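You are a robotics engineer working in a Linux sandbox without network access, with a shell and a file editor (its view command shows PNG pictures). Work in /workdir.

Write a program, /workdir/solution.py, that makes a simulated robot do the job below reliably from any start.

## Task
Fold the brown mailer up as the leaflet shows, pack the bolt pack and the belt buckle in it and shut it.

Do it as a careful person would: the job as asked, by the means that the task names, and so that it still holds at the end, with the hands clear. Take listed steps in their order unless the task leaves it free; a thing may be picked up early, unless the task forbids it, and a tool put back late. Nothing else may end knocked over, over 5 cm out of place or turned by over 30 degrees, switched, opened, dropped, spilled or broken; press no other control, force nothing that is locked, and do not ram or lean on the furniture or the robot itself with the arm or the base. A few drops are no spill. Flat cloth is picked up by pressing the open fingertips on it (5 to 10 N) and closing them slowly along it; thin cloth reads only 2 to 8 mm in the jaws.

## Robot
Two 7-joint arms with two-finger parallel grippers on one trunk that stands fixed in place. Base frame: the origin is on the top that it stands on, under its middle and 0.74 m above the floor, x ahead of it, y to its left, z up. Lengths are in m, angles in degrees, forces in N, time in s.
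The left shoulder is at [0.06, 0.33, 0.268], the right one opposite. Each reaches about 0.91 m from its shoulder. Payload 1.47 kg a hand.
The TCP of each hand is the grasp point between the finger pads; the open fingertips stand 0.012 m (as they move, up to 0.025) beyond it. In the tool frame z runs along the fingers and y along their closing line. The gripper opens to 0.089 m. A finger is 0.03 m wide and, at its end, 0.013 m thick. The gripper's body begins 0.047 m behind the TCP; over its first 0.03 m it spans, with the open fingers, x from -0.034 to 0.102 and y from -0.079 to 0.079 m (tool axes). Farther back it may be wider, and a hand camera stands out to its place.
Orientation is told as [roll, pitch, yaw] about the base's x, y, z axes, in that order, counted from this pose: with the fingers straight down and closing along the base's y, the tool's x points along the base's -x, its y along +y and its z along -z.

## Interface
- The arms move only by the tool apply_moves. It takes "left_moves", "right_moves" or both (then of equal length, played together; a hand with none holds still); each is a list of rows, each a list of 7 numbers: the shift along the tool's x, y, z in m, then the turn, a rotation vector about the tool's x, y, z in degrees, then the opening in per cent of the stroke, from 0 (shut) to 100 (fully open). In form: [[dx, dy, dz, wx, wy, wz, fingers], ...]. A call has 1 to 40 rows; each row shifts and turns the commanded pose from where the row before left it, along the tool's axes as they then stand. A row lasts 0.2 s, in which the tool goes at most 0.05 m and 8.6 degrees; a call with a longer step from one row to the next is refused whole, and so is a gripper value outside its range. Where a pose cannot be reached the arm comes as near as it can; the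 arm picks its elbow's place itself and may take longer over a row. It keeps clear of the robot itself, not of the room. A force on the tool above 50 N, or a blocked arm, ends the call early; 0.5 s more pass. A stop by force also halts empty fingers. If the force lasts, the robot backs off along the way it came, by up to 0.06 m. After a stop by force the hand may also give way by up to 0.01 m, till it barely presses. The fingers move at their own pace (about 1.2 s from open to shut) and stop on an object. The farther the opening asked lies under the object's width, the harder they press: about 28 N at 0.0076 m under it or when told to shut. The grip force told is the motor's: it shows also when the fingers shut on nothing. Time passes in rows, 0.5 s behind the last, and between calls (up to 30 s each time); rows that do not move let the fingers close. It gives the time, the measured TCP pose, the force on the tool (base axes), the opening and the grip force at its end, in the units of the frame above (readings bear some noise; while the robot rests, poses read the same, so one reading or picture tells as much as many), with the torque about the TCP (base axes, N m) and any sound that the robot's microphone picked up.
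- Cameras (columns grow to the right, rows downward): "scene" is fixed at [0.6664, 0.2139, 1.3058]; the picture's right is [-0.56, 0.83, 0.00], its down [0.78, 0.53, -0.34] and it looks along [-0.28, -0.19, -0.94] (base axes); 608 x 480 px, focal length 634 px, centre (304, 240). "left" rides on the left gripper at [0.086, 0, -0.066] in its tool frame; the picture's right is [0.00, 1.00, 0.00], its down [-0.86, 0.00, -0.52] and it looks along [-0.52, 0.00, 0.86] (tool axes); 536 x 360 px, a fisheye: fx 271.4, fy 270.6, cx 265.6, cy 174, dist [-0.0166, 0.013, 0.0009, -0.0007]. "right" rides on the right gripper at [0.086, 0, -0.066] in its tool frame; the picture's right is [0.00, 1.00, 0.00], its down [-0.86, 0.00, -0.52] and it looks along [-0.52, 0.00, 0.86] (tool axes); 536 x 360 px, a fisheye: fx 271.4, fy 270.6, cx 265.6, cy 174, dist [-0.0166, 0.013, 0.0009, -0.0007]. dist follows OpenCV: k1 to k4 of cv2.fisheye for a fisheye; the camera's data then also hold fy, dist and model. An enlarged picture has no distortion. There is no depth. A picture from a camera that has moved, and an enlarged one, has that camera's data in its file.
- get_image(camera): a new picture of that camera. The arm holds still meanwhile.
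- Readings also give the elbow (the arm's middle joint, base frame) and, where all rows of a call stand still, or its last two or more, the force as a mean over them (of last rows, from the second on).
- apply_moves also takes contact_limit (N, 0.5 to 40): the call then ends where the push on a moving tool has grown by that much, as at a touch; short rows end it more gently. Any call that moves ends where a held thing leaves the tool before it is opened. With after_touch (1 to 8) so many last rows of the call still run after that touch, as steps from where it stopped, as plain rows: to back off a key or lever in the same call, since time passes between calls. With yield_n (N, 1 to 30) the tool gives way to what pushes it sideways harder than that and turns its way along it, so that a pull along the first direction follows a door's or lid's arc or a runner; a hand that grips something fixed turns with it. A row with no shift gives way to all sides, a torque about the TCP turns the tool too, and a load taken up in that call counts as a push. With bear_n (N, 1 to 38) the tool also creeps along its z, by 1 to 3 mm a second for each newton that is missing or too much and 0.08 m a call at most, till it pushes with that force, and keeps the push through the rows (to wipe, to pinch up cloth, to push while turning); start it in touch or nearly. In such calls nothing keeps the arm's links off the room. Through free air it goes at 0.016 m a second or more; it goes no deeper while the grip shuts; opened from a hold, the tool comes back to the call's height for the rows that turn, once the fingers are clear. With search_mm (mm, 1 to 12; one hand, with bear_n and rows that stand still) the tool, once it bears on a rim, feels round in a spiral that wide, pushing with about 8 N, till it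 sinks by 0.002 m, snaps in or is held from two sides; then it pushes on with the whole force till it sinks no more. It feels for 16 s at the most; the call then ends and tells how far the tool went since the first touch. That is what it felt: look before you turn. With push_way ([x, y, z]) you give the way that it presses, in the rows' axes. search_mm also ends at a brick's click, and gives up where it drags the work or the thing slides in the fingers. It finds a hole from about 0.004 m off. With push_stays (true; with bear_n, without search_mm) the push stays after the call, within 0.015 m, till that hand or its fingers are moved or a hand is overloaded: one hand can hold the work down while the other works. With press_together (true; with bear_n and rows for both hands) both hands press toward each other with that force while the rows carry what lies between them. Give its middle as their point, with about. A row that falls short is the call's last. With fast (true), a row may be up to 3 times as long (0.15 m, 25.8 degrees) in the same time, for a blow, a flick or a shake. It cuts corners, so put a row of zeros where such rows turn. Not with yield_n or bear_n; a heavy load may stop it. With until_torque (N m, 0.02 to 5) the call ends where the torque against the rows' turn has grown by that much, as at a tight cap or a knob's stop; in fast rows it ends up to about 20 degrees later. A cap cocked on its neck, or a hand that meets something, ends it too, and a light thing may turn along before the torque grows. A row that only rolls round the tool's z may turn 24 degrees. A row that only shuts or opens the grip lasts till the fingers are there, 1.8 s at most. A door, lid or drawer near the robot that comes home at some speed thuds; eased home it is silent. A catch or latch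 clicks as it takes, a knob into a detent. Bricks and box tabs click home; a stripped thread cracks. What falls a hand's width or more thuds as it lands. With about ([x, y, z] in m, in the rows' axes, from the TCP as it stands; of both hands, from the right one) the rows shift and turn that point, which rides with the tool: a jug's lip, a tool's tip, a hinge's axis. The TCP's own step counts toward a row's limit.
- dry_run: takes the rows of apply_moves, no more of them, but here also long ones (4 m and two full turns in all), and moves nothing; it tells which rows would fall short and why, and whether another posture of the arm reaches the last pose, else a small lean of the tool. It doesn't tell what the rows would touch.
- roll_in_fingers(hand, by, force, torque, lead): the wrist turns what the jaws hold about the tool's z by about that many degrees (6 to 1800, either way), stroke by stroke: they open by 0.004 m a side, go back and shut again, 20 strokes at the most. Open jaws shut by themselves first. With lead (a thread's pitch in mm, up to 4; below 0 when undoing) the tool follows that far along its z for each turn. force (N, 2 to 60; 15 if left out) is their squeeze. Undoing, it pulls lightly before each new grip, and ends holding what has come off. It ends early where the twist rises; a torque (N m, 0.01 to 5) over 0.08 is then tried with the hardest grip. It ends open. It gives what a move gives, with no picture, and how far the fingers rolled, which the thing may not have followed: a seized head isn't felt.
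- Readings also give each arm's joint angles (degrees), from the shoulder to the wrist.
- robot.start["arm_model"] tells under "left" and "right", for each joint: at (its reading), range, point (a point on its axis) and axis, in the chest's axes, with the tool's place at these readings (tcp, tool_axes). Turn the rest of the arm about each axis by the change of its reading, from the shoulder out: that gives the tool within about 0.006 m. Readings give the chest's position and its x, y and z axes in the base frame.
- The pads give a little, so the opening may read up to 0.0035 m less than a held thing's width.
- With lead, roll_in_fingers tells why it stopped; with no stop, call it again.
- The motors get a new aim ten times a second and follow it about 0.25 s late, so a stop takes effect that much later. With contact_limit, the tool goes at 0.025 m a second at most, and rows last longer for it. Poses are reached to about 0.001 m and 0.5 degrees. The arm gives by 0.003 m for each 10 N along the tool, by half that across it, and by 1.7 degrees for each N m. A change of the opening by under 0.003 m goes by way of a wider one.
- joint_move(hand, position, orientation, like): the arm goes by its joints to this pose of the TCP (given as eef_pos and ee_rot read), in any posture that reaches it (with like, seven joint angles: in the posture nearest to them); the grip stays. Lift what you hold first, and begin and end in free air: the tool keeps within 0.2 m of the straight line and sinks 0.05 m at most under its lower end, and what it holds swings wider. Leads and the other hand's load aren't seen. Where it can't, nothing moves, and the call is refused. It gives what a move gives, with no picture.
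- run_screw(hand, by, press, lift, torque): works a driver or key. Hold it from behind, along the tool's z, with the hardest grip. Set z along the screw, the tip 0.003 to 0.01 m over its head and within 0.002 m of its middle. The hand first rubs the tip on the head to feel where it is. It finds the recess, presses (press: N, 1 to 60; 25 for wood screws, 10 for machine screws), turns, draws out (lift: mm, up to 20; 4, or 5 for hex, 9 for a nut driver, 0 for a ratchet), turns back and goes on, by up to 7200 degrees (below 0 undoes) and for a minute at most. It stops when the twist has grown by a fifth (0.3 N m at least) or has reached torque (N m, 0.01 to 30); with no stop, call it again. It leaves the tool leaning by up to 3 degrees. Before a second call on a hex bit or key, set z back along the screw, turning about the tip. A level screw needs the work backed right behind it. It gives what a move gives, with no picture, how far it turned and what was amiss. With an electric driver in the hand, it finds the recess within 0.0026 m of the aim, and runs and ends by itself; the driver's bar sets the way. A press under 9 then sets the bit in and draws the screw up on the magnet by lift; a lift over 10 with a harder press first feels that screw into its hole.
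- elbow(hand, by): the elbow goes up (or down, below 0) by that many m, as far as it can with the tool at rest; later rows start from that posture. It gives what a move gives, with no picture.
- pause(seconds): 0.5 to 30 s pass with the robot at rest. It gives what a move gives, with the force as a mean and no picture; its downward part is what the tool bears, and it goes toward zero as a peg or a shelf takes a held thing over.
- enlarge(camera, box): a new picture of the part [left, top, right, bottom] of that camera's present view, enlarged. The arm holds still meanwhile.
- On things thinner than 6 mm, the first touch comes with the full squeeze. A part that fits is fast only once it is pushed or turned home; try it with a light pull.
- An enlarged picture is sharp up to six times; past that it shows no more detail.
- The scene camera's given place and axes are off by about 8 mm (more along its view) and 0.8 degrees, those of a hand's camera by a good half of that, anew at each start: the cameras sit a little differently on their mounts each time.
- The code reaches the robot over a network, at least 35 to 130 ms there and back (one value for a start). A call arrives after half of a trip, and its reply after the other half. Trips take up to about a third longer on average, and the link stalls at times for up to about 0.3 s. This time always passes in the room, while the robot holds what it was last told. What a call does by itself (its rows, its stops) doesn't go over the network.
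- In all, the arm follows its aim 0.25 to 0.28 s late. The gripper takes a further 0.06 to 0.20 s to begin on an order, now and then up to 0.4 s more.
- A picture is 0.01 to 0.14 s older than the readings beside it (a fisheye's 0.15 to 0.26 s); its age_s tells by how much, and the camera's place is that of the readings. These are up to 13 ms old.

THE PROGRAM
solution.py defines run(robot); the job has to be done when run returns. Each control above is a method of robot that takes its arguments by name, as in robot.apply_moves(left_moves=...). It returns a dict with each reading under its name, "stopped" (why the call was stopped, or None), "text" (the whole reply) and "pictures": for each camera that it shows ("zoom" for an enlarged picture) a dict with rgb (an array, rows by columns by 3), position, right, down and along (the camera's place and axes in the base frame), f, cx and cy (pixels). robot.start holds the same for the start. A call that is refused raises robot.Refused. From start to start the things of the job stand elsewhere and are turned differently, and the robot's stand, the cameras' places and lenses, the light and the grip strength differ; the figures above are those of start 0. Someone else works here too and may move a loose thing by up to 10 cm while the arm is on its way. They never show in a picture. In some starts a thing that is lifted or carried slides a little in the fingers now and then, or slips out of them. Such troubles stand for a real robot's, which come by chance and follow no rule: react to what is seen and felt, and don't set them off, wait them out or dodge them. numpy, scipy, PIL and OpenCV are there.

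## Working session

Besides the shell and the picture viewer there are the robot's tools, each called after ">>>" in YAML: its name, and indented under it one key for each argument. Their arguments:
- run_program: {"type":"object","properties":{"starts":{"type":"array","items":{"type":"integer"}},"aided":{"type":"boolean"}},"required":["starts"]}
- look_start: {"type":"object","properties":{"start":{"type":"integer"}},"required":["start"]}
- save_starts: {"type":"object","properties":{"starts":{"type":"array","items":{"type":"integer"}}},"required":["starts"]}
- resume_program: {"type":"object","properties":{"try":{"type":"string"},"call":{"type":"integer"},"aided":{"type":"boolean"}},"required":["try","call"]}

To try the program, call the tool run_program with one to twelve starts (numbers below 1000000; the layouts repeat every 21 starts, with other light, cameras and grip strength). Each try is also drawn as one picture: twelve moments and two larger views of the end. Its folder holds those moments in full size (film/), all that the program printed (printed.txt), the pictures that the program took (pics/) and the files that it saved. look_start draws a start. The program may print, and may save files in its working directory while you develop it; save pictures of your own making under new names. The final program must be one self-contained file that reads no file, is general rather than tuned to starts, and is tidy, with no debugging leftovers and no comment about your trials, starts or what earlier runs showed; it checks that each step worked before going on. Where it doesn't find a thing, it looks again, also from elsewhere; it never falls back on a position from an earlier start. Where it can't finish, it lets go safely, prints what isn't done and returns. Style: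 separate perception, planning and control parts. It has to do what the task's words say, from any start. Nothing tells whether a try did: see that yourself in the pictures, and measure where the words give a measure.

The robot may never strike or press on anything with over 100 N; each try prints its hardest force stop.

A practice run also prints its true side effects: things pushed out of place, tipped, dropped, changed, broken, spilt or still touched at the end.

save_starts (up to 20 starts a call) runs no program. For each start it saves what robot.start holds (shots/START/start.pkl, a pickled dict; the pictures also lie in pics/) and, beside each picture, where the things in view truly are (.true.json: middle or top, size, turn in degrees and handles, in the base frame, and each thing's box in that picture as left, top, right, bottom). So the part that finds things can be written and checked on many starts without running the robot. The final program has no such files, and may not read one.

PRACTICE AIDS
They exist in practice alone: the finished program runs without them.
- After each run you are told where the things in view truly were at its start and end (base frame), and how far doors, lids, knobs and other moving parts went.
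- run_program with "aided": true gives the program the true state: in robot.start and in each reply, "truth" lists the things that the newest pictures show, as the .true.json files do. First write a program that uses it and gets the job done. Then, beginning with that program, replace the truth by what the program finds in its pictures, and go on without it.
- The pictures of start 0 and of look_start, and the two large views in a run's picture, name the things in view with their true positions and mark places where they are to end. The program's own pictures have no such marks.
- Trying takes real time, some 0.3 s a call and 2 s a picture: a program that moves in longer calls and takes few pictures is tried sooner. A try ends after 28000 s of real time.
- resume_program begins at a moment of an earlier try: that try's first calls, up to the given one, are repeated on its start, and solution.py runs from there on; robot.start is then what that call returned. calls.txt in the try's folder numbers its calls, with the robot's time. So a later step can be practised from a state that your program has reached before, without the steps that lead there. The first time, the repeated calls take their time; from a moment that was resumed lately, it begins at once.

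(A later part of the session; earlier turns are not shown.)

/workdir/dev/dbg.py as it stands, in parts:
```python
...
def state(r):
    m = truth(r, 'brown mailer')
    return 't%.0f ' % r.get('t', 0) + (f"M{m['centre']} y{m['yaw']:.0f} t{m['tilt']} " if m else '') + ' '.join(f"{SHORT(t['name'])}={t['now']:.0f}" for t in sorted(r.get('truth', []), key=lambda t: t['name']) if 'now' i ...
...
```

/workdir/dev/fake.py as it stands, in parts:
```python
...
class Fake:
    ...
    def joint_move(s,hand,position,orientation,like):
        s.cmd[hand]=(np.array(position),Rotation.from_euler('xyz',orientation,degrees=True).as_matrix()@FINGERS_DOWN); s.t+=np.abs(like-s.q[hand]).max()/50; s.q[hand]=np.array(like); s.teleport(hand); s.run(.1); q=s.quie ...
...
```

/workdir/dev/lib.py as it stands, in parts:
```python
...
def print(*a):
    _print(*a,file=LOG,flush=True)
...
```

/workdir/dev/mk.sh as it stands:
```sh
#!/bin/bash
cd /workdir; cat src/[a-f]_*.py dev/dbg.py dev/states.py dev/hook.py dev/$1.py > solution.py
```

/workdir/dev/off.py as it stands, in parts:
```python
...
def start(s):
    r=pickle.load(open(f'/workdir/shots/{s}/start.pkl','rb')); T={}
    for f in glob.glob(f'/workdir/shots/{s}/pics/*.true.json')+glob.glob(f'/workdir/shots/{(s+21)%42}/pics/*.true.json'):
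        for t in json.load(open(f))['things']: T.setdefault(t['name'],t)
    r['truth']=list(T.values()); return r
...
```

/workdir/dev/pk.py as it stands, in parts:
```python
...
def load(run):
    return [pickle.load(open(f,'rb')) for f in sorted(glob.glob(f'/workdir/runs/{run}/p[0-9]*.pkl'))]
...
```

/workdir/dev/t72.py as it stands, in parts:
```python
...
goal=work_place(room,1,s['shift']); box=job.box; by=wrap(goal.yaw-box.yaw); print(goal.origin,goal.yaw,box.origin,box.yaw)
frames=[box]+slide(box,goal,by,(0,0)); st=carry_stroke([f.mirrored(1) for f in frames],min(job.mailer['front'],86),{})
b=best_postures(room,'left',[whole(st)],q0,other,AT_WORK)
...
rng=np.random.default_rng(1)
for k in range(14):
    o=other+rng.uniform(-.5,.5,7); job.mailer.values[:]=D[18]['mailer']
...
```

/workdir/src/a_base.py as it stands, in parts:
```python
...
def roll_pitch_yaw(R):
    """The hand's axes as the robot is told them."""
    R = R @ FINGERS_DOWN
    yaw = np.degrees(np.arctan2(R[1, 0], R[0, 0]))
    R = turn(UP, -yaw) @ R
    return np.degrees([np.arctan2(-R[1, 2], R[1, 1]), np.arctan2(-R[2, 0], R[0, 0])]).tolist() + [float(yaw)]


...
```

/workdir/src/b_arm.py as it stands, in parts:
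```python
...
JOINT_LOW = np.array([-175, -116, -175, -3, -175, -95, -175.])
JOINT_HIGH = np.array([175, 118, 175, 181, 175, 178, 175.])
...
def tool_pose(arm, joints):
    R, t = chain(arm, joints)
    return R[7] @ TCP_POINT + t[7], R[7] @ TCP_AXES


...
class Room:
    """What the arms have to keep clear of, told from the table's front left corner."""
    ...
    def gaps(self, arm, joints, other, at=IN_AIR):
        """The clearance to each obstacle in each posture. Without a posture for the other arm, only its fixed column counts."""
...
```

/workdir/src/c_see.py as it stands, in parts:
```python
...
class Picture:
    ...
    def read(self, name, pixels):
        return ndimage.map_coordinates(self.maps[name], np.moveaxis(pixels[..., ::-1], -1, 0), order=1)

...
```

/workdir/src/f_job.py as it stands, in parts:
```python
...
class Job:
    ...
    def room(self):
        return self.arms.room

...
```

View /workdir/runs/055_start42/film/05_233s.png

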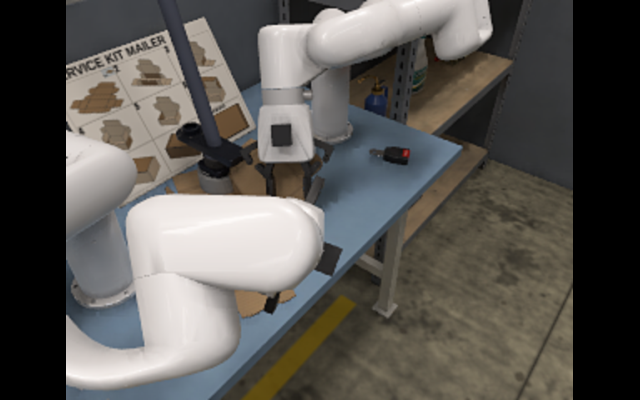

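```bash
cd /workdir; sed -i 's/frames=\[box\]+slide(box,goal,by,(0,0))/frames=[box]/; s/range(14)/range(3)/' dev/t72.py
export OMP_NUM_THREADS=1 OPENBLAS_NUM_THREADS=1; python3 dev/t72.py | tail -22
```

```text
 [ 0.592 -0.032  0.374]
 [ 0.533 -0.056  0.314]
 [ 0.466 -0.069  0.261]
 [ 0.394 -0.072  0.213]
 [ 0.319 -0.063  0.172]
 [ 0.245 -0.043  0.138]]
----
2 [[-32, 53, 107, 91, -113, 76, -109], [-30, 76, 106, 157, -92, 79, -110]]
    [0.043 0.255 0.095 0.1   0.118 0.278 0.129 0.68  0.161 0.369 0.285 0.185 0.275 0.173 0.118 0.203 0.186 0.308 0.557 0.166 0.194 0.242]
[[0.45, 0.36, 0.27], [0.463, 0.342, 0.25], [0.49, 0.314, 0.242], [0.527, 0.272, 0.248], [0.567, 0.216, 0.267], [0.603, 0.153, 0.304], [0.633, 0.095, 0.36], [0.658, 0.055, 0.429], [0.682, 0.046, 0.503]]
    [0.052 0.384 0.06  0.101 0.219 0.393 0.185 0.437 0.069 0.044 0.137 0.042 0.013 0.053 0.047 0.059 0.087 0.193 0.219 0.059 0.2   0.08 ]
[[0.682, 0.046, 0.503], [0.644, 0.004, 0.439], [0.595, -0.03, 0.377], [0.537, -0.054, 0.319], [0.473, -0.069, 0.266], [0.403, -0.072, 0.219], [0.33, -0.065, 0.178], [0.257, -0.047, 0.144], [0.186, -0.018, 0.115]]
2 [[-32, 53, 107, 91, -113, 76, -109], [-30, 76, 106, 157, -92, 79, -110]]
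    [0.043 0.255 0.095 0.1   0.118 0.278 0.129 0.68  0.161 0.369 0.285 0.185 0.275 0.173 0.118 0.203 0.186 0.308 0.557 0.166 0.194 0.243]
[[0.45, 0.36, 0.27], [0.463, 0.342, 0.25], [0.49, 0.314, 0.242], [0.527, 0.272, 0.248], [0.567, 0.216, 0.267], [0.603, 0.153, 0.304], [0.633, 0.095, 0.36], [0.658, 0.055, 0.429], [0.682, 0.046, 0.503]]
    [0.052 0.384 0.06  0.101 0.219 0.393 0.185 0.437 0.069 0.044 0.137 0.042 0.013 0.053 0.047 0.059 0.087 0.193 0.219 0.059 0.2   0.081]
[[0.682, 0.046, 0.503], [0.644, 0.004, 0.439], [0.595, -0.03, 0.377], [0.537, -0.054, 0.319], [0.473, -0.069, 0.266], [0.403, -0.072, 0.219], [0.33, -0.065, 0.178], [0.257, -0.047, 0.144], [0.186, -0.018, 0.115]]
2 [[-32, 53, 107, 91, -113, 76, -109], [-30, 76, 106, 157, -92, 79, -110]]
    [0.043 0.255 0.095 0.1   0.118 0.278 0.129 0.68  0.161 0.369 0.285 0.185 0.275 0.173 0.118 0.203 0.186 0.308 0.557 0.166 0.194 0.244]
[[0.45, 0.36, 0.27], [0.463, 0.342, 0.25], [0.49, 0.314, 0.242], [0.527, 0.272, 0.248], [0.567, 0.216, 0.267], [0.603, 0.153, 0.304], [0.633, 0.095, 0.36], [0.658, 0.055, 0.429], [0.682, 0.046, 0.503]]
    [0.052 0.384 0.06  0.101 0.219 0.393 0.185 0.437 0.069 0.044 0.137 0.042 0.013 0.053 0.047 0.059 0.087 0.193 0.219 0.059 0.2   0.083]
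[[0.682, 0.046, 0.503], [0.644, 0.004, 0.439], [0.595, -0.03, 0.377], [0.537, -0.054, 0.319], [0.473, -0.069, 0.266], [0.403, -0.072, 0.219], [0.33, -0.065, 0.178], [0.257, -0.047, 0.144], [0.186, -0.018, 0.115]]
```

```bash
cd /workdir; cat > dev/e21.py <<'EOF'
def show(robot, tag):
    r = robot.get_image(camera='scene')
    print(tag, r['t'], r['left_joint angles'], r['left_eef_pos'], state(r))
def run(robot):
    r = robot.start; print(r['t'], r['left_joint angles'], r['left_eef_pos'], r['left_ee_rot'])
    show(robot, 'before')
    if r['t'] < 100: legs = [[-137, -92, 19, 160, 100, -21, 54]]
    else: legs = [[-30, 76, 106, 157, -92, 79, -110]]
    for q in legs:
        (p,), (R,) = tool_pose('left', q)
        r = robot.joint_move(hand='left', position=p.tolist(), orientation=roll_pitch_yaw(R), like=list(map(float, q)))
        print(r['text'])
        show(robot, 'after')
EOF
dev/mk.sh e21
```

```text
(no output)
```

>>> resume_program:
  try: "055_start56"
  call: 19
  aided: true

```text
start 56: the program crashed; ended at 39 s after 1 calls; force stops 0; side effects: none; picture: runs/056_start56/film.png
truly, at the start (base frame, m): brown mailer middle [0.216, 0.062, 0.002], turned 71.0 degrees; bolt pack middle [0.129, -0.211, 0.009], turned -74.0 degrees; brown mailer inside top [0.213, 0.063, 0.003], turned 71.0 degrees; belt buckle middle [0.263, 0.376, 0.011], turned 87.0 degrees; safety goggles middle [-0.04, 0.75, 0.328], turned 90.0 degrees; brown mailer left front ear middle [0.261, -0.075, 0.002], turned to -0.0 degrees (shut 90.0, open 0.0); brown mailer front wall middle [0.299, 0.033, 0.002], turned to 0.0 degrees (shut 90.0, open 0.0); brown mailer right front ear middle [0.336, 0.142, 0.002], turned to -0.0 degrees (shut 90.0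, open 0.0); brown mailer left outer wall middle [0.175, -0.056, 0.002], turned to -0.0 degrees (shut 90.0, open 0.0); ear defenders middle [-0.04, 1.05, 0.332], turned 90.0 degrees; brown mailer left wall top middle [0.164, -0.089, 0.002], turned to 0.0 degrees (shut 90.0, open 0.0); brown mailer left inner wall middle [0.153, -0.122, 0.002], turned to 0.0 degrees (shut 90.0, open 0.0); brown mailer right outer wall middle [0.257, 0.18, 0.002], turned to -0.0 degrees (shut 90.0, open 0.0); brown mailer left back ear middle [0.097, -0.018, 0.002], turned to 0.0 degrees (shut 90.0, open 0.0); brown mailer back wall middle [0.133, 0.091, 0.002], turned to -0.0 degrees (shut 90.0, open 0.0); brown mailer right wall top middle [0.269, 0.213, 0.002], turned to 0.0 degrees (shut 90.0, open 0.0)
truly, at the end (base frame, m): brown mailer middle [0.216, 0.062, 0.002], turned 71.0 degrees; bolt pack middle [0.129, -0.211, 0.009], turned -74.0 degrees; brown mailer inside top [0.213, 0.063, 0.003], turned 71.0 degrees; belt buckle middle [0.263, 0.376, 0.011], turned 87.0 degrees; safety goggles middle [-0.04, 0.75, 0.328], turned 90.0 degrees; memory key middle [0.28, -0.419, 0.014], turned 82.0 degrees; memory key middle [0.28, -0.477, 0.014], turned 86.0 degrees; memory key middle [0.28, -0.535, 0.014], turned 90.0 degrees; switch slider middle [0.205, -0.419, 0.017], turned 102.0 degrees; switch slider middle [0.205, -0.477, 0.017], turned 96.0 degrees; switch slider middle [0.205, -0.535, 0.017], turned 90.0 degrees; relay middle [0.135, -0.42, 0.008], turned 90.0 degrees; ear defenders middle [-0.04, 1.05, 0.332], turned 90.0 degrees; fan key middle [0.135, -0.477, 0.014], turned 74.0 degrees; brown mailer left front ear middle [0.261, -0.075, 0.002], turned to -0.0 degrees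 (shut 90.0, open 0.0); heater key middle [0.135, -0.535, 0.014], turned 78.0 degrees
truly, parts that move: brown mailer left front ear turns from 90 (shut) to 0 (open) degrees: -0 at the start, -0 to -0 on the way, -0 at the end; brown mailer front wall turns from 90 (shut) to 0 (open) degrees: 0 at the start, 0 to 0 on the way, 0 at the end; brown mailer right front ear turns from 90 (shut) to 0 (open) degrees: -0 at the start, -0 to -0 on the way, -0 at the end; brown mailer left outer wall turns from 90 (shut) to 0 (open) degrees: -0 at the start, -0 to -0 on the way, -0 at the end; brown mailer left wall top turns from 90 (shut) to 0 (open) degrees: 0 at the start, 0 to 0 on the way, 0 at the end; brown mailer left inner wall turns from 90 (shut) to 0 (open) degrees: 0 at the start, 0 to 0 on the way, 0 at the end; brown mailer right outer wall turns from 90 (shut) to 0 (open) degrees: -0 at the start, -0 to -0 on the way, -0 at the end; brown mailer left back ear turns from 90 (shut) to 0 (open) degrees: 0 at the start, 0 to 0 on the way, 0 at the end
38.6 [-47.9, -56.0, -13.5, 137.6, 101.3, -48.2, -98.3] [-0.0433, 0.6812, 0.5197] [47.9, 73.1, -29.2]
Traceback (most recent call last):
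  File "solution.py", line 1845, in run
    show(robot, 'before')
    ~~~~^^^^^^^^^^^^^^^^^
  File "solution.py", line 1842, in show
    print(tag, r['t'], r['left_joint angles'], r['left_eef_pos'], state(r))
               ~^^^^^
KeyError: 't'
```

>>> resume_program:
  try: "055_start42"
  call: 110
  aided: true

```text
start 42: the program crashed; ended at 214 s after 1 calls; force stops 0; side effects: none; picture: runs/057_start42/film.png
truly, at the start (base frame, m): brown mailer middle [0.248, 0.014, 0.002], turned 83.0 degrees; bolt pack middle [0.282, -0.283, 0.009], turned -139.0 degrees; brown mailer inside top [0.244, 0.014, 0.003], turned 83.0 degrees; belt buckle middle [0.248, 0.325, 0.011], turned 23.0 degrees; brown mailer right front ear middle [0.347, 0.118, 0.002], turned to -0.0 degrees (shut 90.0, open 0.0); brown mailer left front ear middle [0.32, -0.111, 0.002], turned to -0.0 degrees (shut 90.0, open 0.0); brown mailer right inner wall middle [0.27, 0.207, 0.002], turned to 0.0 degrees (shut 90.0, open 0.0); brown mailer right wall top middle [0.266, 0.172, 0.002], turned to 0.0 degrees (shut 90.0, open 0.0); brown mailer front wall middle [0.335, 0.003, 0.002], turned to 0.0 degrees (shut 90.0, open 0.0); brown mailer right outer wall middle [0.262, 0.138, 0.002], turned to -0.0 degrees (shut 90.0, open 0.0); brown mailer left outer wall middle [0.233, -0.11, 0.002], turned to -0.0 degrees (shut 90.0, open 0.0); brown mailer left wall top middle [0.229, -0.145, 0.002], turned to 0.0 degrees (shut 90.0, open 0.0); brown mailer left inner wall middle [0.225, -0.179, 0.002], turned to 0.0 degrees (shut 90.0, open 0.0); brown mailer right back ear middle [0.175, 0.138, 0.002], turned to 0.0 degrees (shut 90.0, open 0.0); brown mailer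 left back ear middle [0.148, -0.09, 0.002], turned to 0.0 degrees (shut 90.0, open 0.0); brown mailer back wall middle [0.16, 0.024, 0.002], turned to -0.0 degrees (shut 90.0, open 0.0)
truly, at the end (base frame, m): brown mailer middle [0.297, -0.049, 0.002], turned -61.0 degrees; bolt pack middle [0.282, -0.283, 0.009], turned -139.0 degrees; brown mailer inside top [0.301, -0.047, 0.003], turned -61.0 degrees; belt buckle middle [0.248, 0.325, 0.011], turned 23.0 degrees; brown mailer right lid wing middle [0.446, -0.086, 0.099], turned to 0.2 degrees (shut 90.0, open 0.0); brown mailer right inner wall middle [0.391, -0.218, 0.002], turned to -0.0 degrees (shut 90.0, open 0.0); brown mailer right wall top middle [0.375, -0.188, 0.002], turned to -0.0 degrees (shut 90.0, open 0.0); brown mailer right back ear middle [0.413, -0.115, 0.03], turned to -12.8 degrees (shut 90.0, open 0.0); brown mailer right front ear middle [0.293, -0.183, 0.029], turned to 0.0 degrees (shut 90.0, open 0.0); brown mailer right outer wall middle [0.358, -0.158, 0.002], turned to 0.3 degrees (shut 90.0, open 0.0); brown mailer tuck flap middle [0.45, 0.036, 0.153], turned to -0.0 degrees (shut 90.0, open 0.0); brown mailer lid middle [0.395, 0.006, 0.099], turned to -37.1 degrees (shut 90.0, open 0.0); memory key middle [0.28, -0.469, 0.014], turned 82.0 degrees; brown mailer back wall middle [0.353, -0.018, 0.032], turned to 77.8 degrees (shut 90.0, open 0.0); brown mailer front wall middle [0.237, -0.082, 0.03], turned to 65.5 degrees (shut 90.0, open 0.0); memory key middle [0.28, -0.527, 0.014], turned 86.0 degrees
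truly, parts that move: brown mailer right front ear turns from 90 (shut) to 0 (open) degrees: -0 at the start, -0 to -0 on the way, 0 at the end; brown mailer left front ear turns from 90 (shut) to 0 (open) degrees: -0 at the start, -0 to 0.1 on the way, 0.1 at the end; brown mailer right inner wall turns from 90 (shut) to 0 (open) degrees: 0 at the start, 0 to 0 on the way, -0 at the end; brown mailer right wall top turns from 90 (shut) to 0 (open) degrees: 0 at the start, 0 to 0 on the way, -0 at the end; brown mailer front wall turns from 90 (shut) to 0 (open) degrees: 0 at the start, -2.5 to 130.3 on the way, 65.5 at the end; brown mailer right outer wall turns from 90 (shut) to 0 (open) degrees: -0 at the start, -0 to 0.3 on the way, 0.3 at the end; brown mailer left outer wall turns from 90 (shut) to 0 (open) degrees: -0 at the start, -0.9 to 0.2 on the way, 0.2 at the end; brown mailer left wall top turns from 90 (shut) to 0 (open) degrees: 0 at the start, 0 to 0.4 on the way, 0.4 at the end
213.8 [-33.3, 21.2, 77.7, 90.4, -83.0, 46.5, -105.6] [0.6826, 0.0456, 0.5031] [-1.8, -66.7, 0.9]
Traceback (most recent call last):
  File "solution.py", line 1845, in run
    show(robot, 'before')
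    ~~~~^^^^^^^^^^^^^^^^^
  File "solution.py", line 1842, in show
    print(tag, r['t'], r['left_joint angles'], r['left_eef_pos'], state(r))
               ~^^^^^
KeyError: 't'
```

```bash
cd /workdir; cat > dev/e21.py <<'EOF'
def run(robot):
    r = robot.start; rng = np.random.default_rng(int(abs(r['right_joint angles'][0] * 10))); room = Room(.37, .39); data = []
    q = np.array(r['right_joint angles'], float); other = np.array(r['left_joint angles'], float); t = r['t']
    def go(like):
        nonlocal q, t
        (p,), (R,) = tool_pose('right', like)
        try:
            r = robot.joint_move(hand='right', position=p.tolist(), orientation=roll_pitch_yaw(R), like=list(map(float, like)))
        except robot.Refused as e:
            data.append(dict(before=q, like=like, after=None, text=str(e))); return 0
        after = np.array(r['right_joint angles'], float)
        data.append(dict(before=q, like=like, after=after, dt=r['t'] - t, text=r['text'], stopped=r['stopped'], other=other)); q, t = after, r['t']
        return np.abs(after - like).max()
    for k in range(70):
        while True:
            like = np.clip(q + rng.normal(size=7) * rng.uniform(10, 50), JOINT_LOW + 8, JOINT_HIGH - 8)
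            L = np.linspace(q, like, 25); tcp = tool_pose('right', L)[0]
            if np.linalg.norm(tcp - np.linspace(tcp[0], tcp[-1], 25), axis=1).max() > .17 or tcp[:, 2].min() < min(tcp[0, 2], tcp[-1, 2]) - .04: continue
            G = room.gaps('right', L, other)
            if tcp[-1, 2] > .25 and G[:, -1].min() > .04 and G.min() > min(.03, G[:, 0].min() - .002) and G[:8, -1].min() > .1 and tcp[-1, 0] > .15: break
        if go(like) > 3: go(like)
    pickle.dump(data, open('moves.pkl', 'wb'))
EOF
dev/mk.sh e21
```

```text
(no output)
```

>>> run_program:
  starts: [9,14,19]
  aided: true

```text
start 9: the program ran to its end; ended at 160 s after 105 calls; force stops 0; side effects: none; picture: runs/058_start9/film.png
truly, at the start (base frame, m): brown mailer middle [0.216, 0.113, 0.002], turned 118.0 degrees; bolt pack middle [0.195, -0.317, 0.009], turned 159.0 degrees; brown mailer inside top [0.212, 0.111, 0.003], turned 118.0 degrees; belt buckle middle [0.274, 0.394, 0.011], turned 89.0 degrees; brown mailer left front ear middle [0.346, 0.051, 0.002], turned to -0.0 degrees (shut 90.0, open 0.0); brown mailer left inner wall middle [0.306, -0.059, 0.002], turned to 0.0 degrees (shut 90.0, open 0.0); brown mailer left wall top middle [0.29, -0.029, 0.002], turned to 0.0 degrees (shut 90.0, open 0.0); brown mailer left outer wall middle [0.274, 0.002, 0.002], turned to -0.0 degrees (shut 90.0, open 0.0); brown mailer front wall middle [0.294, 0.153, 0.002], turned to 0.0 degrees (shut 90.0, open 0.0); brown mailer right front ear middle [0.24, 0.255, 0.002], turned to -0.0 degrees (shut 90.0, open 0.0); brown mailer left back ear middle [0.192, -0.029, 0.002], turned to 0.0 degrees (shut 90.0, open 0.0)
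truly, at the end (base frame, m): brown mailer middle [0.216, 0.113, 0.002], turned 118.0 degrees; bolt pack middle [0.195, -0.317, 0.009], turned 159.0 degrees; brown mailer inside top [0.212, 0.111, 0.003], turned 118.0 degrees; belt buckle middle [0.274, 0.394, 0.011], turned 89.0 degrees; brown mailer right front ear middle [0.24, 0.255, 0.002], turned to -0.0 degrees (shut 90.0, open 0.0)
truly, parts that move: brown mailer left front ear turns from 90 (shut) to 0 (open) degrees: -0 at the start, -0 to -0 on the way, -0 at the end; brown mailer left inner wall turns from 90 (shut) to 0 (open) degrees: 0 at the start, 0 to 0 on the way, 0 at the end; brown mailer left wall top turns from 90 (shut) to 0 (open) degrees: 0 at the start, 0 to 0 on the way, 0 at the end; brown mailer left outer wall turns from 90 (shut) to 0 (open) degrees: -0 at the start, -0 to -0 on the way, -0 at the end; brown mailer front wall turns from 90 (shut) to 0 (open) degrees: 0 at the start, 0 to 0 on the way, 0 at the end; brown mailer right front ear turns from 90 (shut) to 0 (open) degrees: -0 at the start, -0 to -0 on the way, -0 at the end; brown mailer left back ear turns from 90 (shut) to 0 (open) degrees: 0 at the start, 0 to 0 on the way, 0 at the end

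start 14: the program ran to its end; ended at 149 s after 110 calls; force stops 0; side effects: none; picture: runs/058_start14/film.png
truly, at the start (base frame, m): brown mailer middle [0.216, 0.062, 0.002], turned 71.0 degrees; bolt pack middle [0.129, -0.211, 0.009], turned -74.0 degrees; brown mailer inside top [0.213, 0.063, 0.003], turned 71.0 degrees; belt buckle middle [0.263, 0.376, 0.011], turned 87.0 degrees; brown mailer front wall middle [0.299, 0.033, 0.002], turned to 0.0 degrees (shut 90.0, open 0.0); brown mailer left front ear middle [0.261, -0.075, 0.002], turned to -0.0 degrees (shut 90.0, open 0.0); brown mailer right front ear middle [0.336, 0.142, 0.002], turned to -0.0 degrees (shut 90.0, open 0.0); brown mailer left outer wall middle [0.175, -0.056, 0.002], turned to -0.0 degrees (shut 90.0, open 0.0); brown mailer left wall top middle [0.164, -0.089, 0.002], turned to 0.0 degrees (shut 90.0, open 0.0); brown mailer left inner wall middle [0.153, -0.122, 0.002], turned to 0.0 degrees (shut 90.0, open 0.0); brown mailer right outer wall middle [0.257, 0.18, 0.002], turned to -0.0 degrees (shut 90.0, open 0.0); brown mailer right inner wall middle [0.28, 0.245, 0.002], turned to 0.0 degrees (shut 90.0, open 0.0); brown mailer right wall top middle [0.269, 0.213, 0.002], turned to 0.0 degrees (shut 90.0, open 0.0); brown mailer back wall middle [0.133, 0.091, 0.002], turned to -0.0 degrees (shut 90.0, open 0.0); brown mailer left back ear middle [0.097, -0.018, 0.002], turned to 0.0 degrees (shut 90.0, open 0.0); brown mailer right back ear middle [0.172, 0.199, 0.002], turned to 0.0 degrees (shut 90.0, open 0.0)
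truly, at the end (base frame, m): brown mailer middle [0.216, 0.062, 0.002], turned 71.0 degrees; bolt pack middle [0.129, -0.211, 0.009], turned -74.0 degrees; brown mailer inside top [0.213, 0.063, 0.003], turned 71.0 degrees; belt buckle middle [0.263, 0.376, 0.011], turned 87.0 degrees; brown mailer right inner wall middle [0.28, 0.245, 0.002], turned to 0.0 degrees (shut 90.0, open 0.0); brown mailer right wall top middle [0.269, 0.213, 0.002], turned to 0.0 degrees (shut 90.0, open 0.0); brown mailer right front ear middle [0.336, 0.142, 0.002], turned to -0.0 degrees (shut 90.0, open 0.0); brown mailer right outer wall middle [0.257, 0.18, 0.002], turned to -0.0 degrees (shut 90.0, open 0.0)
truly, parts that move: brown mailer front wall turns from 90 (shut) to 0 (open) degrees: 0 at the start, 0 to 0 on the way, 0 at the end; brown mailer left front ear turns from 90 (shut) to 0 (open) degrees: -0 at the start, -0 to -0 on the way, -0 at the end; brown mailer right front ear turns from 90 (shut) to 0 (open) degrees: -0 at the start, -0 to -0 on the way, -0 at the end; brown mailer left outer wall turns from 90 (shut) to 0 (open) degrees: -0 at the start, -0 to -0 on the way, -0 at the end; brown mailer left wall top turns from 90 (shut) to 0 (open) degrees: 0 at the start, 0 to 0 on the way, 0 at the end; brown mailer left inner wall turns from 90 (shut) to 0 (open) degrees: 0 at the start, 0 to 0 on the way, 0 at the end; brown mailer right outer wall turns from 90 (shut) to 0 (open) degrees: -0 at the start, -0 to -0 on the way, -0 at the end; brown mailer right inner wall turns from 90 (shut) to 0 (open) degrees: 0 at the start, 0 to 0 on the way, 0 at the end

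start 19: the program ran to its end; ended at 172 s after 118 calls; force stops 0; side effects: none; picture: runs/058_start19/film.png
truly, at the start (base frame, m): brown mailer middle [0.207, 0.083, 0.002], turned 70.0 degrees; bolt pack middle [0.199, -0.289, 0.009], turned 152.0 degrees; brown mailer inside top [0.203, 0.084, 0.003], turned 70.0 degrees; belt buckle middle [0.265, 0.358, 0.011], turned 9.0 degrees; brown mailer front wall middle [0.289, 0.052, 0.002], turned to 0.0 degrees (shut 90.0, open 0.0); brown mailer left front ear middle [0.248, -0.055, 0.002], turned to -0.0 degrees (shut 90.0, open 0.0); brown mailer right inner wall middle [0.275, 0.265, 0.002], turned to 0.0 degrees (shut 90.0, open 0.0); brown mailer right wall top middle [0.263, 0.233, 0.002], turned to 0.0 degrees (shut 90.0, open 0.0); brown mailer right front ear middle [0.328, 0.16, 0.002], turned to -0.0 degrees (shut 90.0, open 0.0); brown mailer right outer wall middle [0.251, 0.2, 0.002], turned to -0.0 degrees (shut 90.0, open 0.0); brown mailer left outer wall middle [0.163, -0.034, 0.002], turned to -0.0 degrees (shut 90.0, open 0.0); brown mailer left wall top middle [0.151, -0.067, 0.002], turned to 0.0 degrees (shut 90.0, open 0.0); brown mailer right back ear middle [0.166, 0.221, 0.002], turned to 0.0 degrees (shut 90.0, open 0.0); brown mailer left inner wall middle [0.139, -0.099, 0.002], turned to 0.0 degrees (shut 90.0, open 0.0); brown mailer back wall middle [0.124, 0.114, 0.002], turned to -0.0 degrees (shut 90.0, open 0.0); brown mailer left back ear middle [0.086, 0.006, 0.002], turned to 0.0 degrees (shut 90.0, open 0.0)
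truly, at the end (base frame, m): brown mailer middle [0.207, 0.083, 0.002], turned 70.0 degrees; bolt pack middle [0.199, -0.289, 0.009], turned 152.0 degrees; brown mailer inside top [0.203, 0.084, 0.003], turned 70.0 degrees; belt buckle middle [0.265, 0.358, 0.011], turned 9.0 degrees; brown mailer right inner wall middle [0.275, 0.265, 0.002], turned to 0.0 degrees (shut 90.0, open 0.0); brown mailer right wall top middle [0.263, 0.233, 0.002], turned to 0.0 degrees (shut 90.0, open 0.0); brown mailer right front ear middle [0.328, 0.16, 0.002], turned to -0.0 degrees (shut 90.0, open 0.0); brown mailer right outer wall middle [0.251, 0.2, 0.002], turned to -0.0 degrees (shut 90.0, open 0.0); brown mailer right back ear middle [0.166, 0.221, 0.002], turned to 0.0 degrees (shut 90.0, open 0.0); brown mailer front wall middle [0.289, 0.052, 0.002], turned to 0.0 degrees (shut 90.0, open 0.0); brown mailer right lid wing middle [0.08, 0.243, 0.002], turned to 0.0 degrees (shut 90.0, open 0.0); brown mailer back wall middle [0.124, 0.114, 0.002], turned to -0.0 degrees (shut 90.0, open 0.0)
truly, parts that move: brown mailer front wall turns from 90 (shut) to 0 (open) degrees: 0 at the start, 0 to 0 on the way, 0 at the end; brown mailer left front ear turns from 90 (shut) to 0 (open) degrees: -0 at the start, -0 to -0 on the way, -0 at the end; brown mailer right inner wall turns from 90 (shut) to 0 (open) degrees: 0 at the start, 0 to 0 on the way, 0 at the end; brown mailer right wall top turns from 90 (shut) to 0 (open) degrees: 0 at the start, 0 to 0 on the way, 0 at the end; brown mailer right front ear turns from 90 (shut) to 0 (open) degrees: -0 at the start, -0 to -0 on the way, -0 at the end; brown mailer right outer wall turns from 90 (shut) to 0 (open) degrees: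 -0 at the start, -0 to -0 on the way, -0 at the end; brown mailer left outer wall turns from 90 (shut) to 0 (open) degrees: -0 at the start, -0 to -0 on the way, -0 at the end; brown mailer left wall top turns from 90 (shut) to 0 (open) degrees: 0 at the start, 0 to 0 on the way, 0 at the end
```

```bash
cd /workdir; cat > dev/t73.py <<'EOF'
exec(open('/workdir/dev/off.py').read())
n=0
for f in sorted(glob.glob('/workdir/runs/058_start*/moves.pkl')):
    D=pickle.load(open(f,'rb')); print(f,len(D))
    for d in D[:45]:
        if d['after'] is None: print('REFUSED',d['text'][:150]); continue
        dev=np.abs(d['after']-d['like']).max()
        I=lambda q:' '.join('%4d'%round(x) for x in q)
        if n<75: print('%5.1f'%dev,'dt%.1f'%d['dt'],'step%4.0f'%np.abs(d['like']-d['before']).max(),'|',I(d['like']),'|',I(d['after']-d['like']) if dev>2 else '')
        n+=1
print(D[0]['text'][:300])
EOF
python3 dev/t73.py
```

```text
/workdir/runs/058_start14/moves.pkl 110
 12.8 dt1.1 step  18 |   29   -2   22  115   -7   58 -148 |   13    0  -12    0   -1    0    0
 12.7 dt1.1 step  13 |   29   -2   22  115   -7   58 -148 |   13    0  -12    0   -1    0    0
  2.2 dt1.8 step  56 |  -14   34   19   59   -4   48 -142 |    1    0   -2   -1    1    1   -1
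  5.4 dt1.6 step  37 |  -15   -3   20   84   35   34 -123 |   -5    0    5    0    1    0    0
  5.4 dt0.8 step   5 |  -15   -3   20   84   35   34 -123 |   -5    0    5    0    1    0    0
  6.9 dt1.5 step  30 |  -42    0   11   54   43   22 -118 |    7    0   -7    0    0    0    0
  6.9 dt0.8 step   7 |  -42    0   11   54   43   22 -118 |    7    0   -7    0    0    0    1
  1.1 dt2.9 step  68 |   18   19   21   60   11   29  -49 | 
  3.4 dt1.9 step  19 |    8   11    9   79    1   41  -61 |   -3    0    3    0   -1    0    1
  3.4 dt1.5 step   3 |    8   11    9   79    1   41  -61 |   -3    0    3    0   -1    0    1
 10.0 dt1.6 step  47 |   15    7  -35   72   10   73  -45 |   -9   -1   10    1   -2   -1    1
 10.2 dt1.0 step  10 |   15    7  -35   72   10   73  -45 |   -9   -1   10    0   -2   -1    1
  4.0 dt2.3 step  79 |   69   24  -16   33    8  109   36 |   -2    1    4   -2   -2    1    1
  4.0 dt0.8 step   4 |   69   24  -16   33    8  109   36 |   -2    1    4   -1   -2    1    1
  1.3 dt1.3 step  21 |   45   20   -7   41   12  108   36 | 
  3.3 dt1.4 step  31 |   51   19   -4   35  -14   79    5 |    2    0   -3    0    2    0    0
  3.3 dt0.7 step   3 |   51   19   -4   35  -14   79    5 |    2    0   -3    1    2   -1    0
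  2.2 dt1.1 step  12 |   65   13   -7   38  -18   84   14 |   -1    0    2    0   -1    0    0
  0.2 dt1.8 step  55 |   86  -22  -10   81  -14   60  -40 | 
  5.9 dt2.0 step  60 |   85   -8  -32  103  -23  120  -88 |   -6    0    5    0    0    0   -1
  5.9 dt0.8 step   6 |   85   -8  -32  103  -23  120  -88 |   -6    0    5    0    0    0   -1
  1.8 dt1.8 step  48 |   31  -12  -35   85  -14  110  -83 | 
  3.0 dt1.1 step  18 |   11  -11  -17   93  -16  112 -100 |    3    0   -2    0    0    0    0
  2.3 dt1.6 step  34 |   -2   -6  -32  109   17  133  -86 |    2    0   -2    0    0    0    0
  1.4 dt1.1 step  18 |    2  -22  -16  112   14  132  -73 | 
  3.9 dt1.1 step  13 |   -7  -10   -5  110   28  141  -71 |    4    0   -3    0    0    0    1
  3.9 dt0.7 step   4 |   -7  -10   -5  110   28  141  -71 |    4    0   -3    0    0    0    1
  0.6 dt2.0 step  60 |   17  -24  -16  102   60   81  -95 | 
  1.1 dt1.2 step  19 |   36  -22  -27  106   72   94  -81 | 
  9.6 dt1.6 step  42 |   52    2  -33   64   78   80  -86 |   -9    0   10    0   -1    0    0
  9.8 dt0.9 step  10 |   52    2  -33   64   78   80  -86 |   -9    0   10    0    0    0    0
  1.6 dt2.3 step  40 |   51   21    2   56   56   86  -47 | 
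  0.8 dt2.3 step  35 |   28   37   -5   56   20   72  -68 | 
  4.0 dt1.3 step  31 |   39    6   12   41   13   76  -69 |    4    1   -4   -3   -1    1    1
  3.8 dt1.6 step   4 |   39    6   12   41   13   76  -69 |    3    1   -4   -1    1    1    0
  2.6 dt1.1 step  18 |   40   25    8   28   12   63  -63 |    0    1   -1   -3    1    1    0
  4.6 dt1.5 step  25 |   36   14   16   25   37   58  -68 |   -1    1    5   -2   -4    0    1
  4.9 dt0.8 step   5 |   36   14   16   25   37   58  -68 |   -2    1    5   -1   -4    0    1
  8.1 dt2.0 step  24 |   11   37   42   14   14   61  -91 |    1    0   -8    0    8    0   -1
  7.9 dt1.7 step   8 |   11   37   42   14   14   61  -91 |    1   -1   -8    1    8    0   -1
  2.9 dt1.5 step  37 |    6   -1   29   14   27   89  -75 |   -3    0    3    0    0    0    0
 12.2 dt2.0 step  60 |  -13    1   39    5   15  149  -77 |   11    0  -12   -1    2    0    0
 12.2 dt1.0 step  12 |  -13    1   39    5   15  149  -77 |   11    0  -12   -1    2    0    0
 30.4 dt1.4 step  42 |  -20   21    6    5   59  156  -44 |   -6  -18    5   30  -15   -8  -18
 30.6 dt0.8 step  30 |  -20   21    6    5   59  156  -44 |   -6  -18    5   31  -15   -9  -19
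/workdir/runs/058_start19/moves.pkl 118
 11.0 dt1.9 step  23 |   61   -3    6   93    9   70 -143 |  -11    0   11    0    1    0    0
 10.9 dt1.7 step  11 |   61   -3    6   93    9   70 -143 |  -11    0   11    0    0    0    0
  2.0 dt1.8 step  52 |   60  -17    8  127   61   33 -140 |   -2    0    2    0    1    0   -1
  1.8 dt1.6 step  43 |   31  -21    3   99   32   64  -97 | 
  2.2 dt1.2 step  17 |   42  -19    3  116   15   55  -80 |   -2    0    2    0    1    0   -1
  2.7 dt1.4 step  32 |   68  -18   -9  105    5   46 -112 |   -3    0    2    0    1    0   -1
323.7 dt6.0 step  55 |  120  -53  -43   95    5   63 -167 | -124   35   54   -6   75   42  324
323.7 dt0.8 step 324 |  120  -53  -43   95    5   63 -167 | -124   35   54   -6   75   42  324
  0.4 dt1.3 step  28 |  -12  -25    4  103   63   77  167 | 
  6.2 dt1.5 step  38 |  -32  -25   21   74  102   85  146 |    6    1   -2    0   -4   -3    0
  6.3 dt0.8 step   6 |  -32  -25   21   74  102   85  146 |    6    1   -2    0   -4   -3    0
 12.4 dt2.6 step  87 |  -35   22   53   16   66   98   59 |    2   -1  -12    1   11    2   -1
 12.5 dt1.2 step  12 |  -35   22   53   16   66   98   59 |    2   -1  -12    1   11    2   -1
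 22.5 dt1.9 step  54 |  -58   57   41   22   22   86  112 |    3   -3  -22    2   21    1   -4
 19.4 dt1.1 step  22 |  -58   57   41   22   22   86  112 |    3   -3  -19    2   18    1   -3
  3.2 dt1.4 step  23 |  -55   65   27   29   47   64  120 |    0   -1   -3    1    3    0   -1
  3.0 dt0.8 step   3 |  -55   65   27   29   47   64  120 |    1    0   -3    0    3    0    0
 33.0 dt2.2 step  28 |  -39   57   51    5   38   72   98 |  -14  -16  -10   33   25   -7  -13
 33.4 dt1.5 step  33 |  -39   57   51    5   38   72   98 |  -14  -16  -10   33   25   -7  -13
  3.6 dt2.1 step  65 |  -24   80   87   58   14    1   71 |    0   -1    0    0    4    0   -3
  3.6 dt0.8 step   4 |  -24   80   87   58   14    1   71 |    0   -1   -1    0    4    0   -3
  6.6 dt1.3 step  29 |  -53   82   92   32    7   13   47 |    0   -1   -4   -1    7    1   -3
  6.7 dt0.9 step   7 |  -53   82   92   32    7   13   47 |    0   -1   -4   -1    7    1   -3
  0.3 dt2.4 step  74 |  -44   85  100   48   17   11  118 | 
 34.5 dt1.7 step  49 |   -1   46   72    5   12   43  167 |  -27   -8    9   34   20  -14  -11
 34.8 dt1.0 step  34 |   -1   46   72    5   12   43  167 |  -27   -8   10   35   21  -14  -12
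  1.7 dt2.5 step  68 |   40   52   47   22   12   19   91 | 
  1.4 dt1.9 step  61 |  -22    4   23   43   26   47  133 | 
  5.2 dt1.8 step  54 |   -3   11  -32   10   -5   73  167 |   -2    0    5    0   -3    0    0
  5.1 dt0.8 step   5 |   -3   11  -32   10   -5   73  167 |   -2    0    5    0   -3    0    0
/workdir/runs/058_start9/moves.pkl 105
t: 1.6
left_eef_pos: [0.4167, 0.4866, 0.2989]
left_ee_rot: [0.0, 0.0, 0.0]
left_ft_force: [0.3, 0.2, 0.0]
left_wrist_torque: [0.0, -0.02, 0.01]
left_gripper_width: 0.0889
left_grasp_force: 0.0
left_joint angles: [-29.3, -17.4, 4.8, 122.9, 1.5, 74.4, 154.9]
left_elbow: [0.0285, 0.3099, 0.5627]
right_
```

```bash
cd /workdir; cat > dev/t73.py <<'EOF'
exec(open('/workdir/dev/off.py').read())
I=lambda q:' '.join('%4d'%round(x) for x in q)
for f in sorted(glob.glob('/workdir/runs/058_start*/moves.pkl')):
    D=pickle.load(open(f,'rb')); print(f,len(D))
    for a,d in zip([None]+D,D):
        if d['after'] is None: print('REFUSED',I(d['like']),d['text'][:100]); continue
        if a and a['like'] is d['like']: continue
        dev=np.abs(d['after']-d['like']).max(); L=d['like']
        easy=abs(L[1])>14 and L[3]>30
        if dev>(5 if easy else 25): print('%5.1f'%dev,'dt%.1f'%d['dt'],'|',I(d['before']),'|',I(d['like']),'|',I(d['after']),'|',tool_pose('right',L)[0][0].round(2))
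EOF
python3 dev/t73.py; python3 - <<'EOF'
import pickle,numpy as np
r=pickle.load(open('/workdir/shots/14/start.pkl','rb'))
for a in ('left','right'):
    m=r['arm_model'][a]
    for k,v in m.items():
        if k=='joints':
            for j in v: print(j)
        else: print(k,v)
EOF
```

```text
/workdir/runs/058_start14/moves.pkl 110
 30.4 dt1.4 |   -3    1   27    4   16  149  -78 |  -20   21    6    5   59  156  -44 |  -26    3   11   35   44  147  -62 | [ 0.32 -0.26  0.66]
REFUSED  -84   37   53   67   73  156 -123 it found no way there; nothing moved
REFUSED   54    9  -46   57   68   89  -61 it found no way there; nothing moved
  5.7 dt1.2 |   20    4  -15   20   96   41  -43 |   42   16  -33   32  100   37  -35 |   39   16  -27   32   98   36  -36 | [ 0.5  -0.05  0.99]
 37.7 dt1.7 |   43   29  -49   15   48   17  -63 |   58   59  -31   10   53   -9  -76 |   56   44   -7   39   15  -22  -62 | [0.53 0.25 0.76]
  6.1 dt2.8 |   57   30   -3   55    7  -36  -43 |   42   16  -43   37   75  -34  -51 |   38   17  -37   36   74  -35  -54 | [ 0.47 -0.39  0.99]
  7.4 dt1.7 |   26   12  -17   14   27   -8  -53 |  -25   20  -17   48  -23  -30  -74 |  -22   22  -24   47  -23  -31  -70 | [ 0.55 -0.57  0.94]
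 37.4 dt2.1 |    2   42   14   27 -127  -89  -40 |   27   37  -42    5 -133  -87  -89 |   50   20  -48   42 -146  -72  -99 | [ 0.53 -0.06  0.57]
REFUSED   45   86 -122   22  -84   31 -102 it found no way there; nothing moved
/workdir/runs/058_start19/moves.pkl 118
323.7 dt6.0 |   65  -17   -6  105    6   46 -113 |  120  -53  -43   95    5   63 -167 |   -4  -18   11   89   80  105  157 | [ 0.31 -0.02  0.69]
  6.2 dt1.5 |  -12  -25    4  103   63   77  167 |  -32  -25   21   74  102   85  146 |  -26  -24   19   74   98   82  146 | [ 0.31 -0.04  0.89]
 33.0 dt2.2 |  -55   65   24   29   50   65  120 |  -39   57   51    5   38   72   98 |  -53   40   41   38   63   66   84 | [ 0.71 -0.56  0.68]
  6.6 dt1.3 |  -24   79   86   58   18    1   68 |  -53   82   92   32    7   13   47 |  -52   81   88   31   13   14   44 | [ 0.8  -0.83  0.39]
 34.5 dt1.7 |  -44   85  100   48   17   11  118 |   -1   46   72    5   12   43  167 |  -28   38   81   40   32   28  156 | [ 0.69 -0.21  0.86]
  7.6 dt1.4 |  -22   32   17   31  -24  -63  160 |   -6   46   19   33  -36  -68  129 |   -4   46   12   32  -31  -69  131 | [ 0.59 -0.24  0.82]
162.4 dt4.0 |  -24   18   50   51   49  -86  123 |  -23   16   37   63   36  -81  103 |  139  -30  -98   60   10  -87   86 | [ 0.45 -0.5   0.86]
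 51.0 dt2.8 |  -15  -24   35  141   -5  -24   54 |  -96  -63   40  161   22  -30   74 |  -56  -37   26  152   58  -55   23 | [ 0.27 -0.64  0.57]
  5.6 dt1.2 |  -38   62  -14   31    4  -20   12 |  -50   57  -17   33   13  -45   17 |  -52   56  -12   33    9  -45   15 | [ 0.48 -0.93  0.7 ]
  6.5 dt1.1 |  -52   56  -12   34    9  -45   15 |  -51   41  -25   35   -3  -45   20 |  -52   40  -18   36   -6  -45   17 | [ 0.42 -0.81  0.87]
 13.2 dt1.5 |  -53   40  -18   36   -6  -45   17 |  -51   54  -31   34   -4  -74   29 |  -53   52  -18   35  -14  -74   24 | [ 0.47 -0.77  0.73]
 32.8 dt2.7 |  -85    4   58   39   88  -40   49 |  -83   33   48    5  106   41   18 | -114   19   57   38  134   51    5 | [ 0.17 -0.73  1.05]
 27.5 dt1.9 |  -84   32   50    6  104   41   18 | -128   -1   63   28   48   59   61 | -100   -2   37   30   47   58   61 | [ 0.33 -0.57  1.01]
  5.4 dt1.3 | -109  -20   37   30   46   60   44 | -109  -30   17   46   68   58   58 | -105  -30   18   47   62   56   59 | [ 0.33 -0.4   1.04]
  7.1 dt1.5 |  -99   -9    9   45   39   67   68 | -105  -21   31   58   27  107   76 |  -98  -20   29   58   23  106   78 | [ 0.32 -0.57  0.7 ]
  5.6 dt1.4 |  -79   13   38   92  -13   76   43 |  -87   15   65   86   -7   61   34 |  -83   13   60   86   -4   61   32 | [ 0.6  -0.61  0.42]
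REFUSED -130  -45  -39    5   58  117  -37 it found no way there; nothing moved
/workdir/runs/058_start9/moves.pkl 105
  6.5 dt1.9 |   32   10  -33   58 -168   66 -110 |   10   59    1   41 -149   81  -54 |   12   59   -5   41 -144   80  -52 | [ 0.85 -0.31  0.56]
 32.8 dt3.1 |    6   34 -116    5  -84    5   34 |   -2   64  -43    5  -23   44   61 |   11   49  -43   38  -41   32   73 | [ 0.86 -0.48  0.59]
 33.0 dt2.0 |   13   43  -41   34  -42    9   69 |  -29   59  -23    5  -53   12   97 |  -20   45  -37   28  -78    6  130 | [ 0.75 -0.7   0.71]
  5.4 dt2.2 |  -53   58  -33   40  -44   20  113 |  -56   31   -5   60  -66   17  144 |  -52   31  -11   60  -62   16  142 | [ 0.47 -1.01  0.57]
 25.2 dt1.7 |    4   16  -85   97 -122    5   56 |  -30   43  -66   64 -130    6   89 |  -41   32  -41   68 -130   16   69 | [ 0.33 -1.07  0.53]
 62.1 dt2.7 |  -32   40  -62   64 -129    7   84 |  -10   72 -150   45 -125  -11   85 |   19   44 -102   66 -130   24   23 | [ 0.55 -0.74  0.81]
 25.7 dt1.8 |   52   -3  -32   63  -84    3   67 |   23    0    0   63 -127  -41   64 |   49    0  -26   64 -127  -40   64 | [0.46 0.03 0.73]
124.1 dt2.9 |    6   27  -76   90 -165  -47   48 |   -6   59  -99   64 -167  -42   62 |  -30    1  -20  105  -91   57  -62 | [ 0.31 -0.9   0.5 ]
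 34.0 dt2.4 |   -5    3   12  105  -46  -27  -32 |  -54   -1   27   58  -59  -31  -61 |  -20   -1   -6   58  -59  -30  -63 | [ 0.48 -0.35  0.99]
 53.3 dt2.0 |    0   -3   13   54  -37  -17  -85 |   43    8  -48   41  -11  -22  -84 |   11    6    5   43   -1  -22 -115 | [ 0.38 -0.24  1.1 ]
 14.9 dt2.1 |   -3    2   38   80   -1  -14  -79 |    4   25   24  108   13  -12  -86 |    4   25   21  108   -2  -12  -71 | [ 0.72 -0.05  0.28]
REFUSED    1   68  -30   28  -90   30  -66 it found no way there; nothing moved
 37.5 dt1.5 |  -28   59   51   74    0   -4  -76 |  -45   62   33    5   39   -5  -80 |  -66   52   59   42    1  -22  -57 | [ 0.56 -0.93  0.69]
 10.4 dt1.9 |  -65   52   58   42    1  -22  -57 |  -69   75   64   43   -1  -25  -58 |  -68   74   55   42   -2  -25  -48 | [ 0.56 -1.05  0.39]
  5.3 dt1.3 |  -36   58   47   42  -59   33   38 |  -41   47   60   65  -77   44   31 |  -40   45   54   65  -72   42   30 | [ 0.85 -0.47  0.39]
REFUSED  -17   77   33   29 -137  129   34 it found no way there; nothing moved
at [-27.04, -16.99, 10.28, 123.42, 3.12, 73.33, 161.89]
range [[-175.0, 175.0], [-116.0, 118.0], [-175.0, 175.0], [-3.0, 181.0], [-175.0, 175.0], [-95.0, 178.0], [-175.0, 175.0]]
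point [[0.06, 0.33, 0.0], [0.06, 0.33, 0.0], [-0.0163, 0.2911, 0.2802], [0.032, 0.3052, 0.2953], [0.3663, 0.41, 0.2712], [0.3663, 0.41, 0.2712], [0.4385, 0.4336, 0.1742]]
axis [[0.0, 0.0, -1.0], [-0.4546, 0.8907, 0.0], [0.2603, 0.1328, -0.9564], [-0.2952, 0.954, 0.0522], [-0.9106, -0.2975, 0.2868], [-0.3105, 0.9506, 0.0], [0.0, 0.0, 1.0]]
slides [False, False, False, False, False, False, False]
tcp [0.4385, 0.4336, 0.0244]
tool_axes [[-1.0, 0.0003, 0.0], [0.0003, 1.0, 0.0], [0.0, 0.0, -1.0]]
at [37.2, -8.05, 3.54, 117.37, 0.53, 70.66, -139.45]
range [[-175.0, 175.0], [-116.0, 118.0], [-175.0, 175.0], [-3.0, 181.0], [-175.0, 175.0], [-95.0, 178.0], [-175.0, 175.0]]
point [[0.06, -0.33, 0.0], [0.06, -0.33, 0.0], [0.0273, -0.3548, 0.2901], [0.0667, -0.3209, 0.2975], [0.3313, -0.0936, 0.2572], [0.3313, -0.0936, 0.2572], [0.3891, -0.0442, 0.1602]]
axis [[0.0, 0.0, 1.0], [-0.6046, 0.7965, 0.0], [-0.1115, -0.0847, 0.9901], [-0.6522, 0.758, -0.0087], [0.7171, 0.6133, -0.3311], [-0.6499, 0.76, 0.0], [0.0, 0.0, -1.0]]
slides [False, False, False, False, False, False, False]
tcp [0.3891, -0.0442, 0.0104]
tool_axes [[-1.0, 0.0002, 0.0], [0.0002, 1.0, 0.0], [0.0, 0.0, -1.0]]
```

```bash
cd /workdir; cat > dev/e21.py <<'EOF'
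def run(robot):
    t = [robot.start['t']]
    def go(like):
        like = np.array(like, float); (p,), (R,) = tool_pose('left', like)
        try: r = robot.joint_move(hand='left', position=p.tolist(), orientation=roll_pitch_yaw(R), like=like.tolist())
        except robot.Refused as e: print(like.round(), e); return
        print(like.round(), np.round(np.array(r['left_joint angles']) - like), 'dt %.1f' % (r['t'] - t[0]), r['stopped'], np.round(r['left_eef_pos'] - p, 3)); t[0] = r['t']
    A = np.array([-54.6, -23.5, 43.2, 126.2, 16.8, 72.2, -19.2]); B = np.array([-32, 53, 107, 91, -113, 76, -109.])
    go(B); go(B); go(A)
    for f in (.25, .5, .75, 1): go(A + f * (B - A))
    go(A); go(A + .75 * (B - A)); go(A); go(A + .9 * (B - A)); go(A); go(B); go(A)
EOF
dev/mk.sh e21
```

```text
(no output)
```

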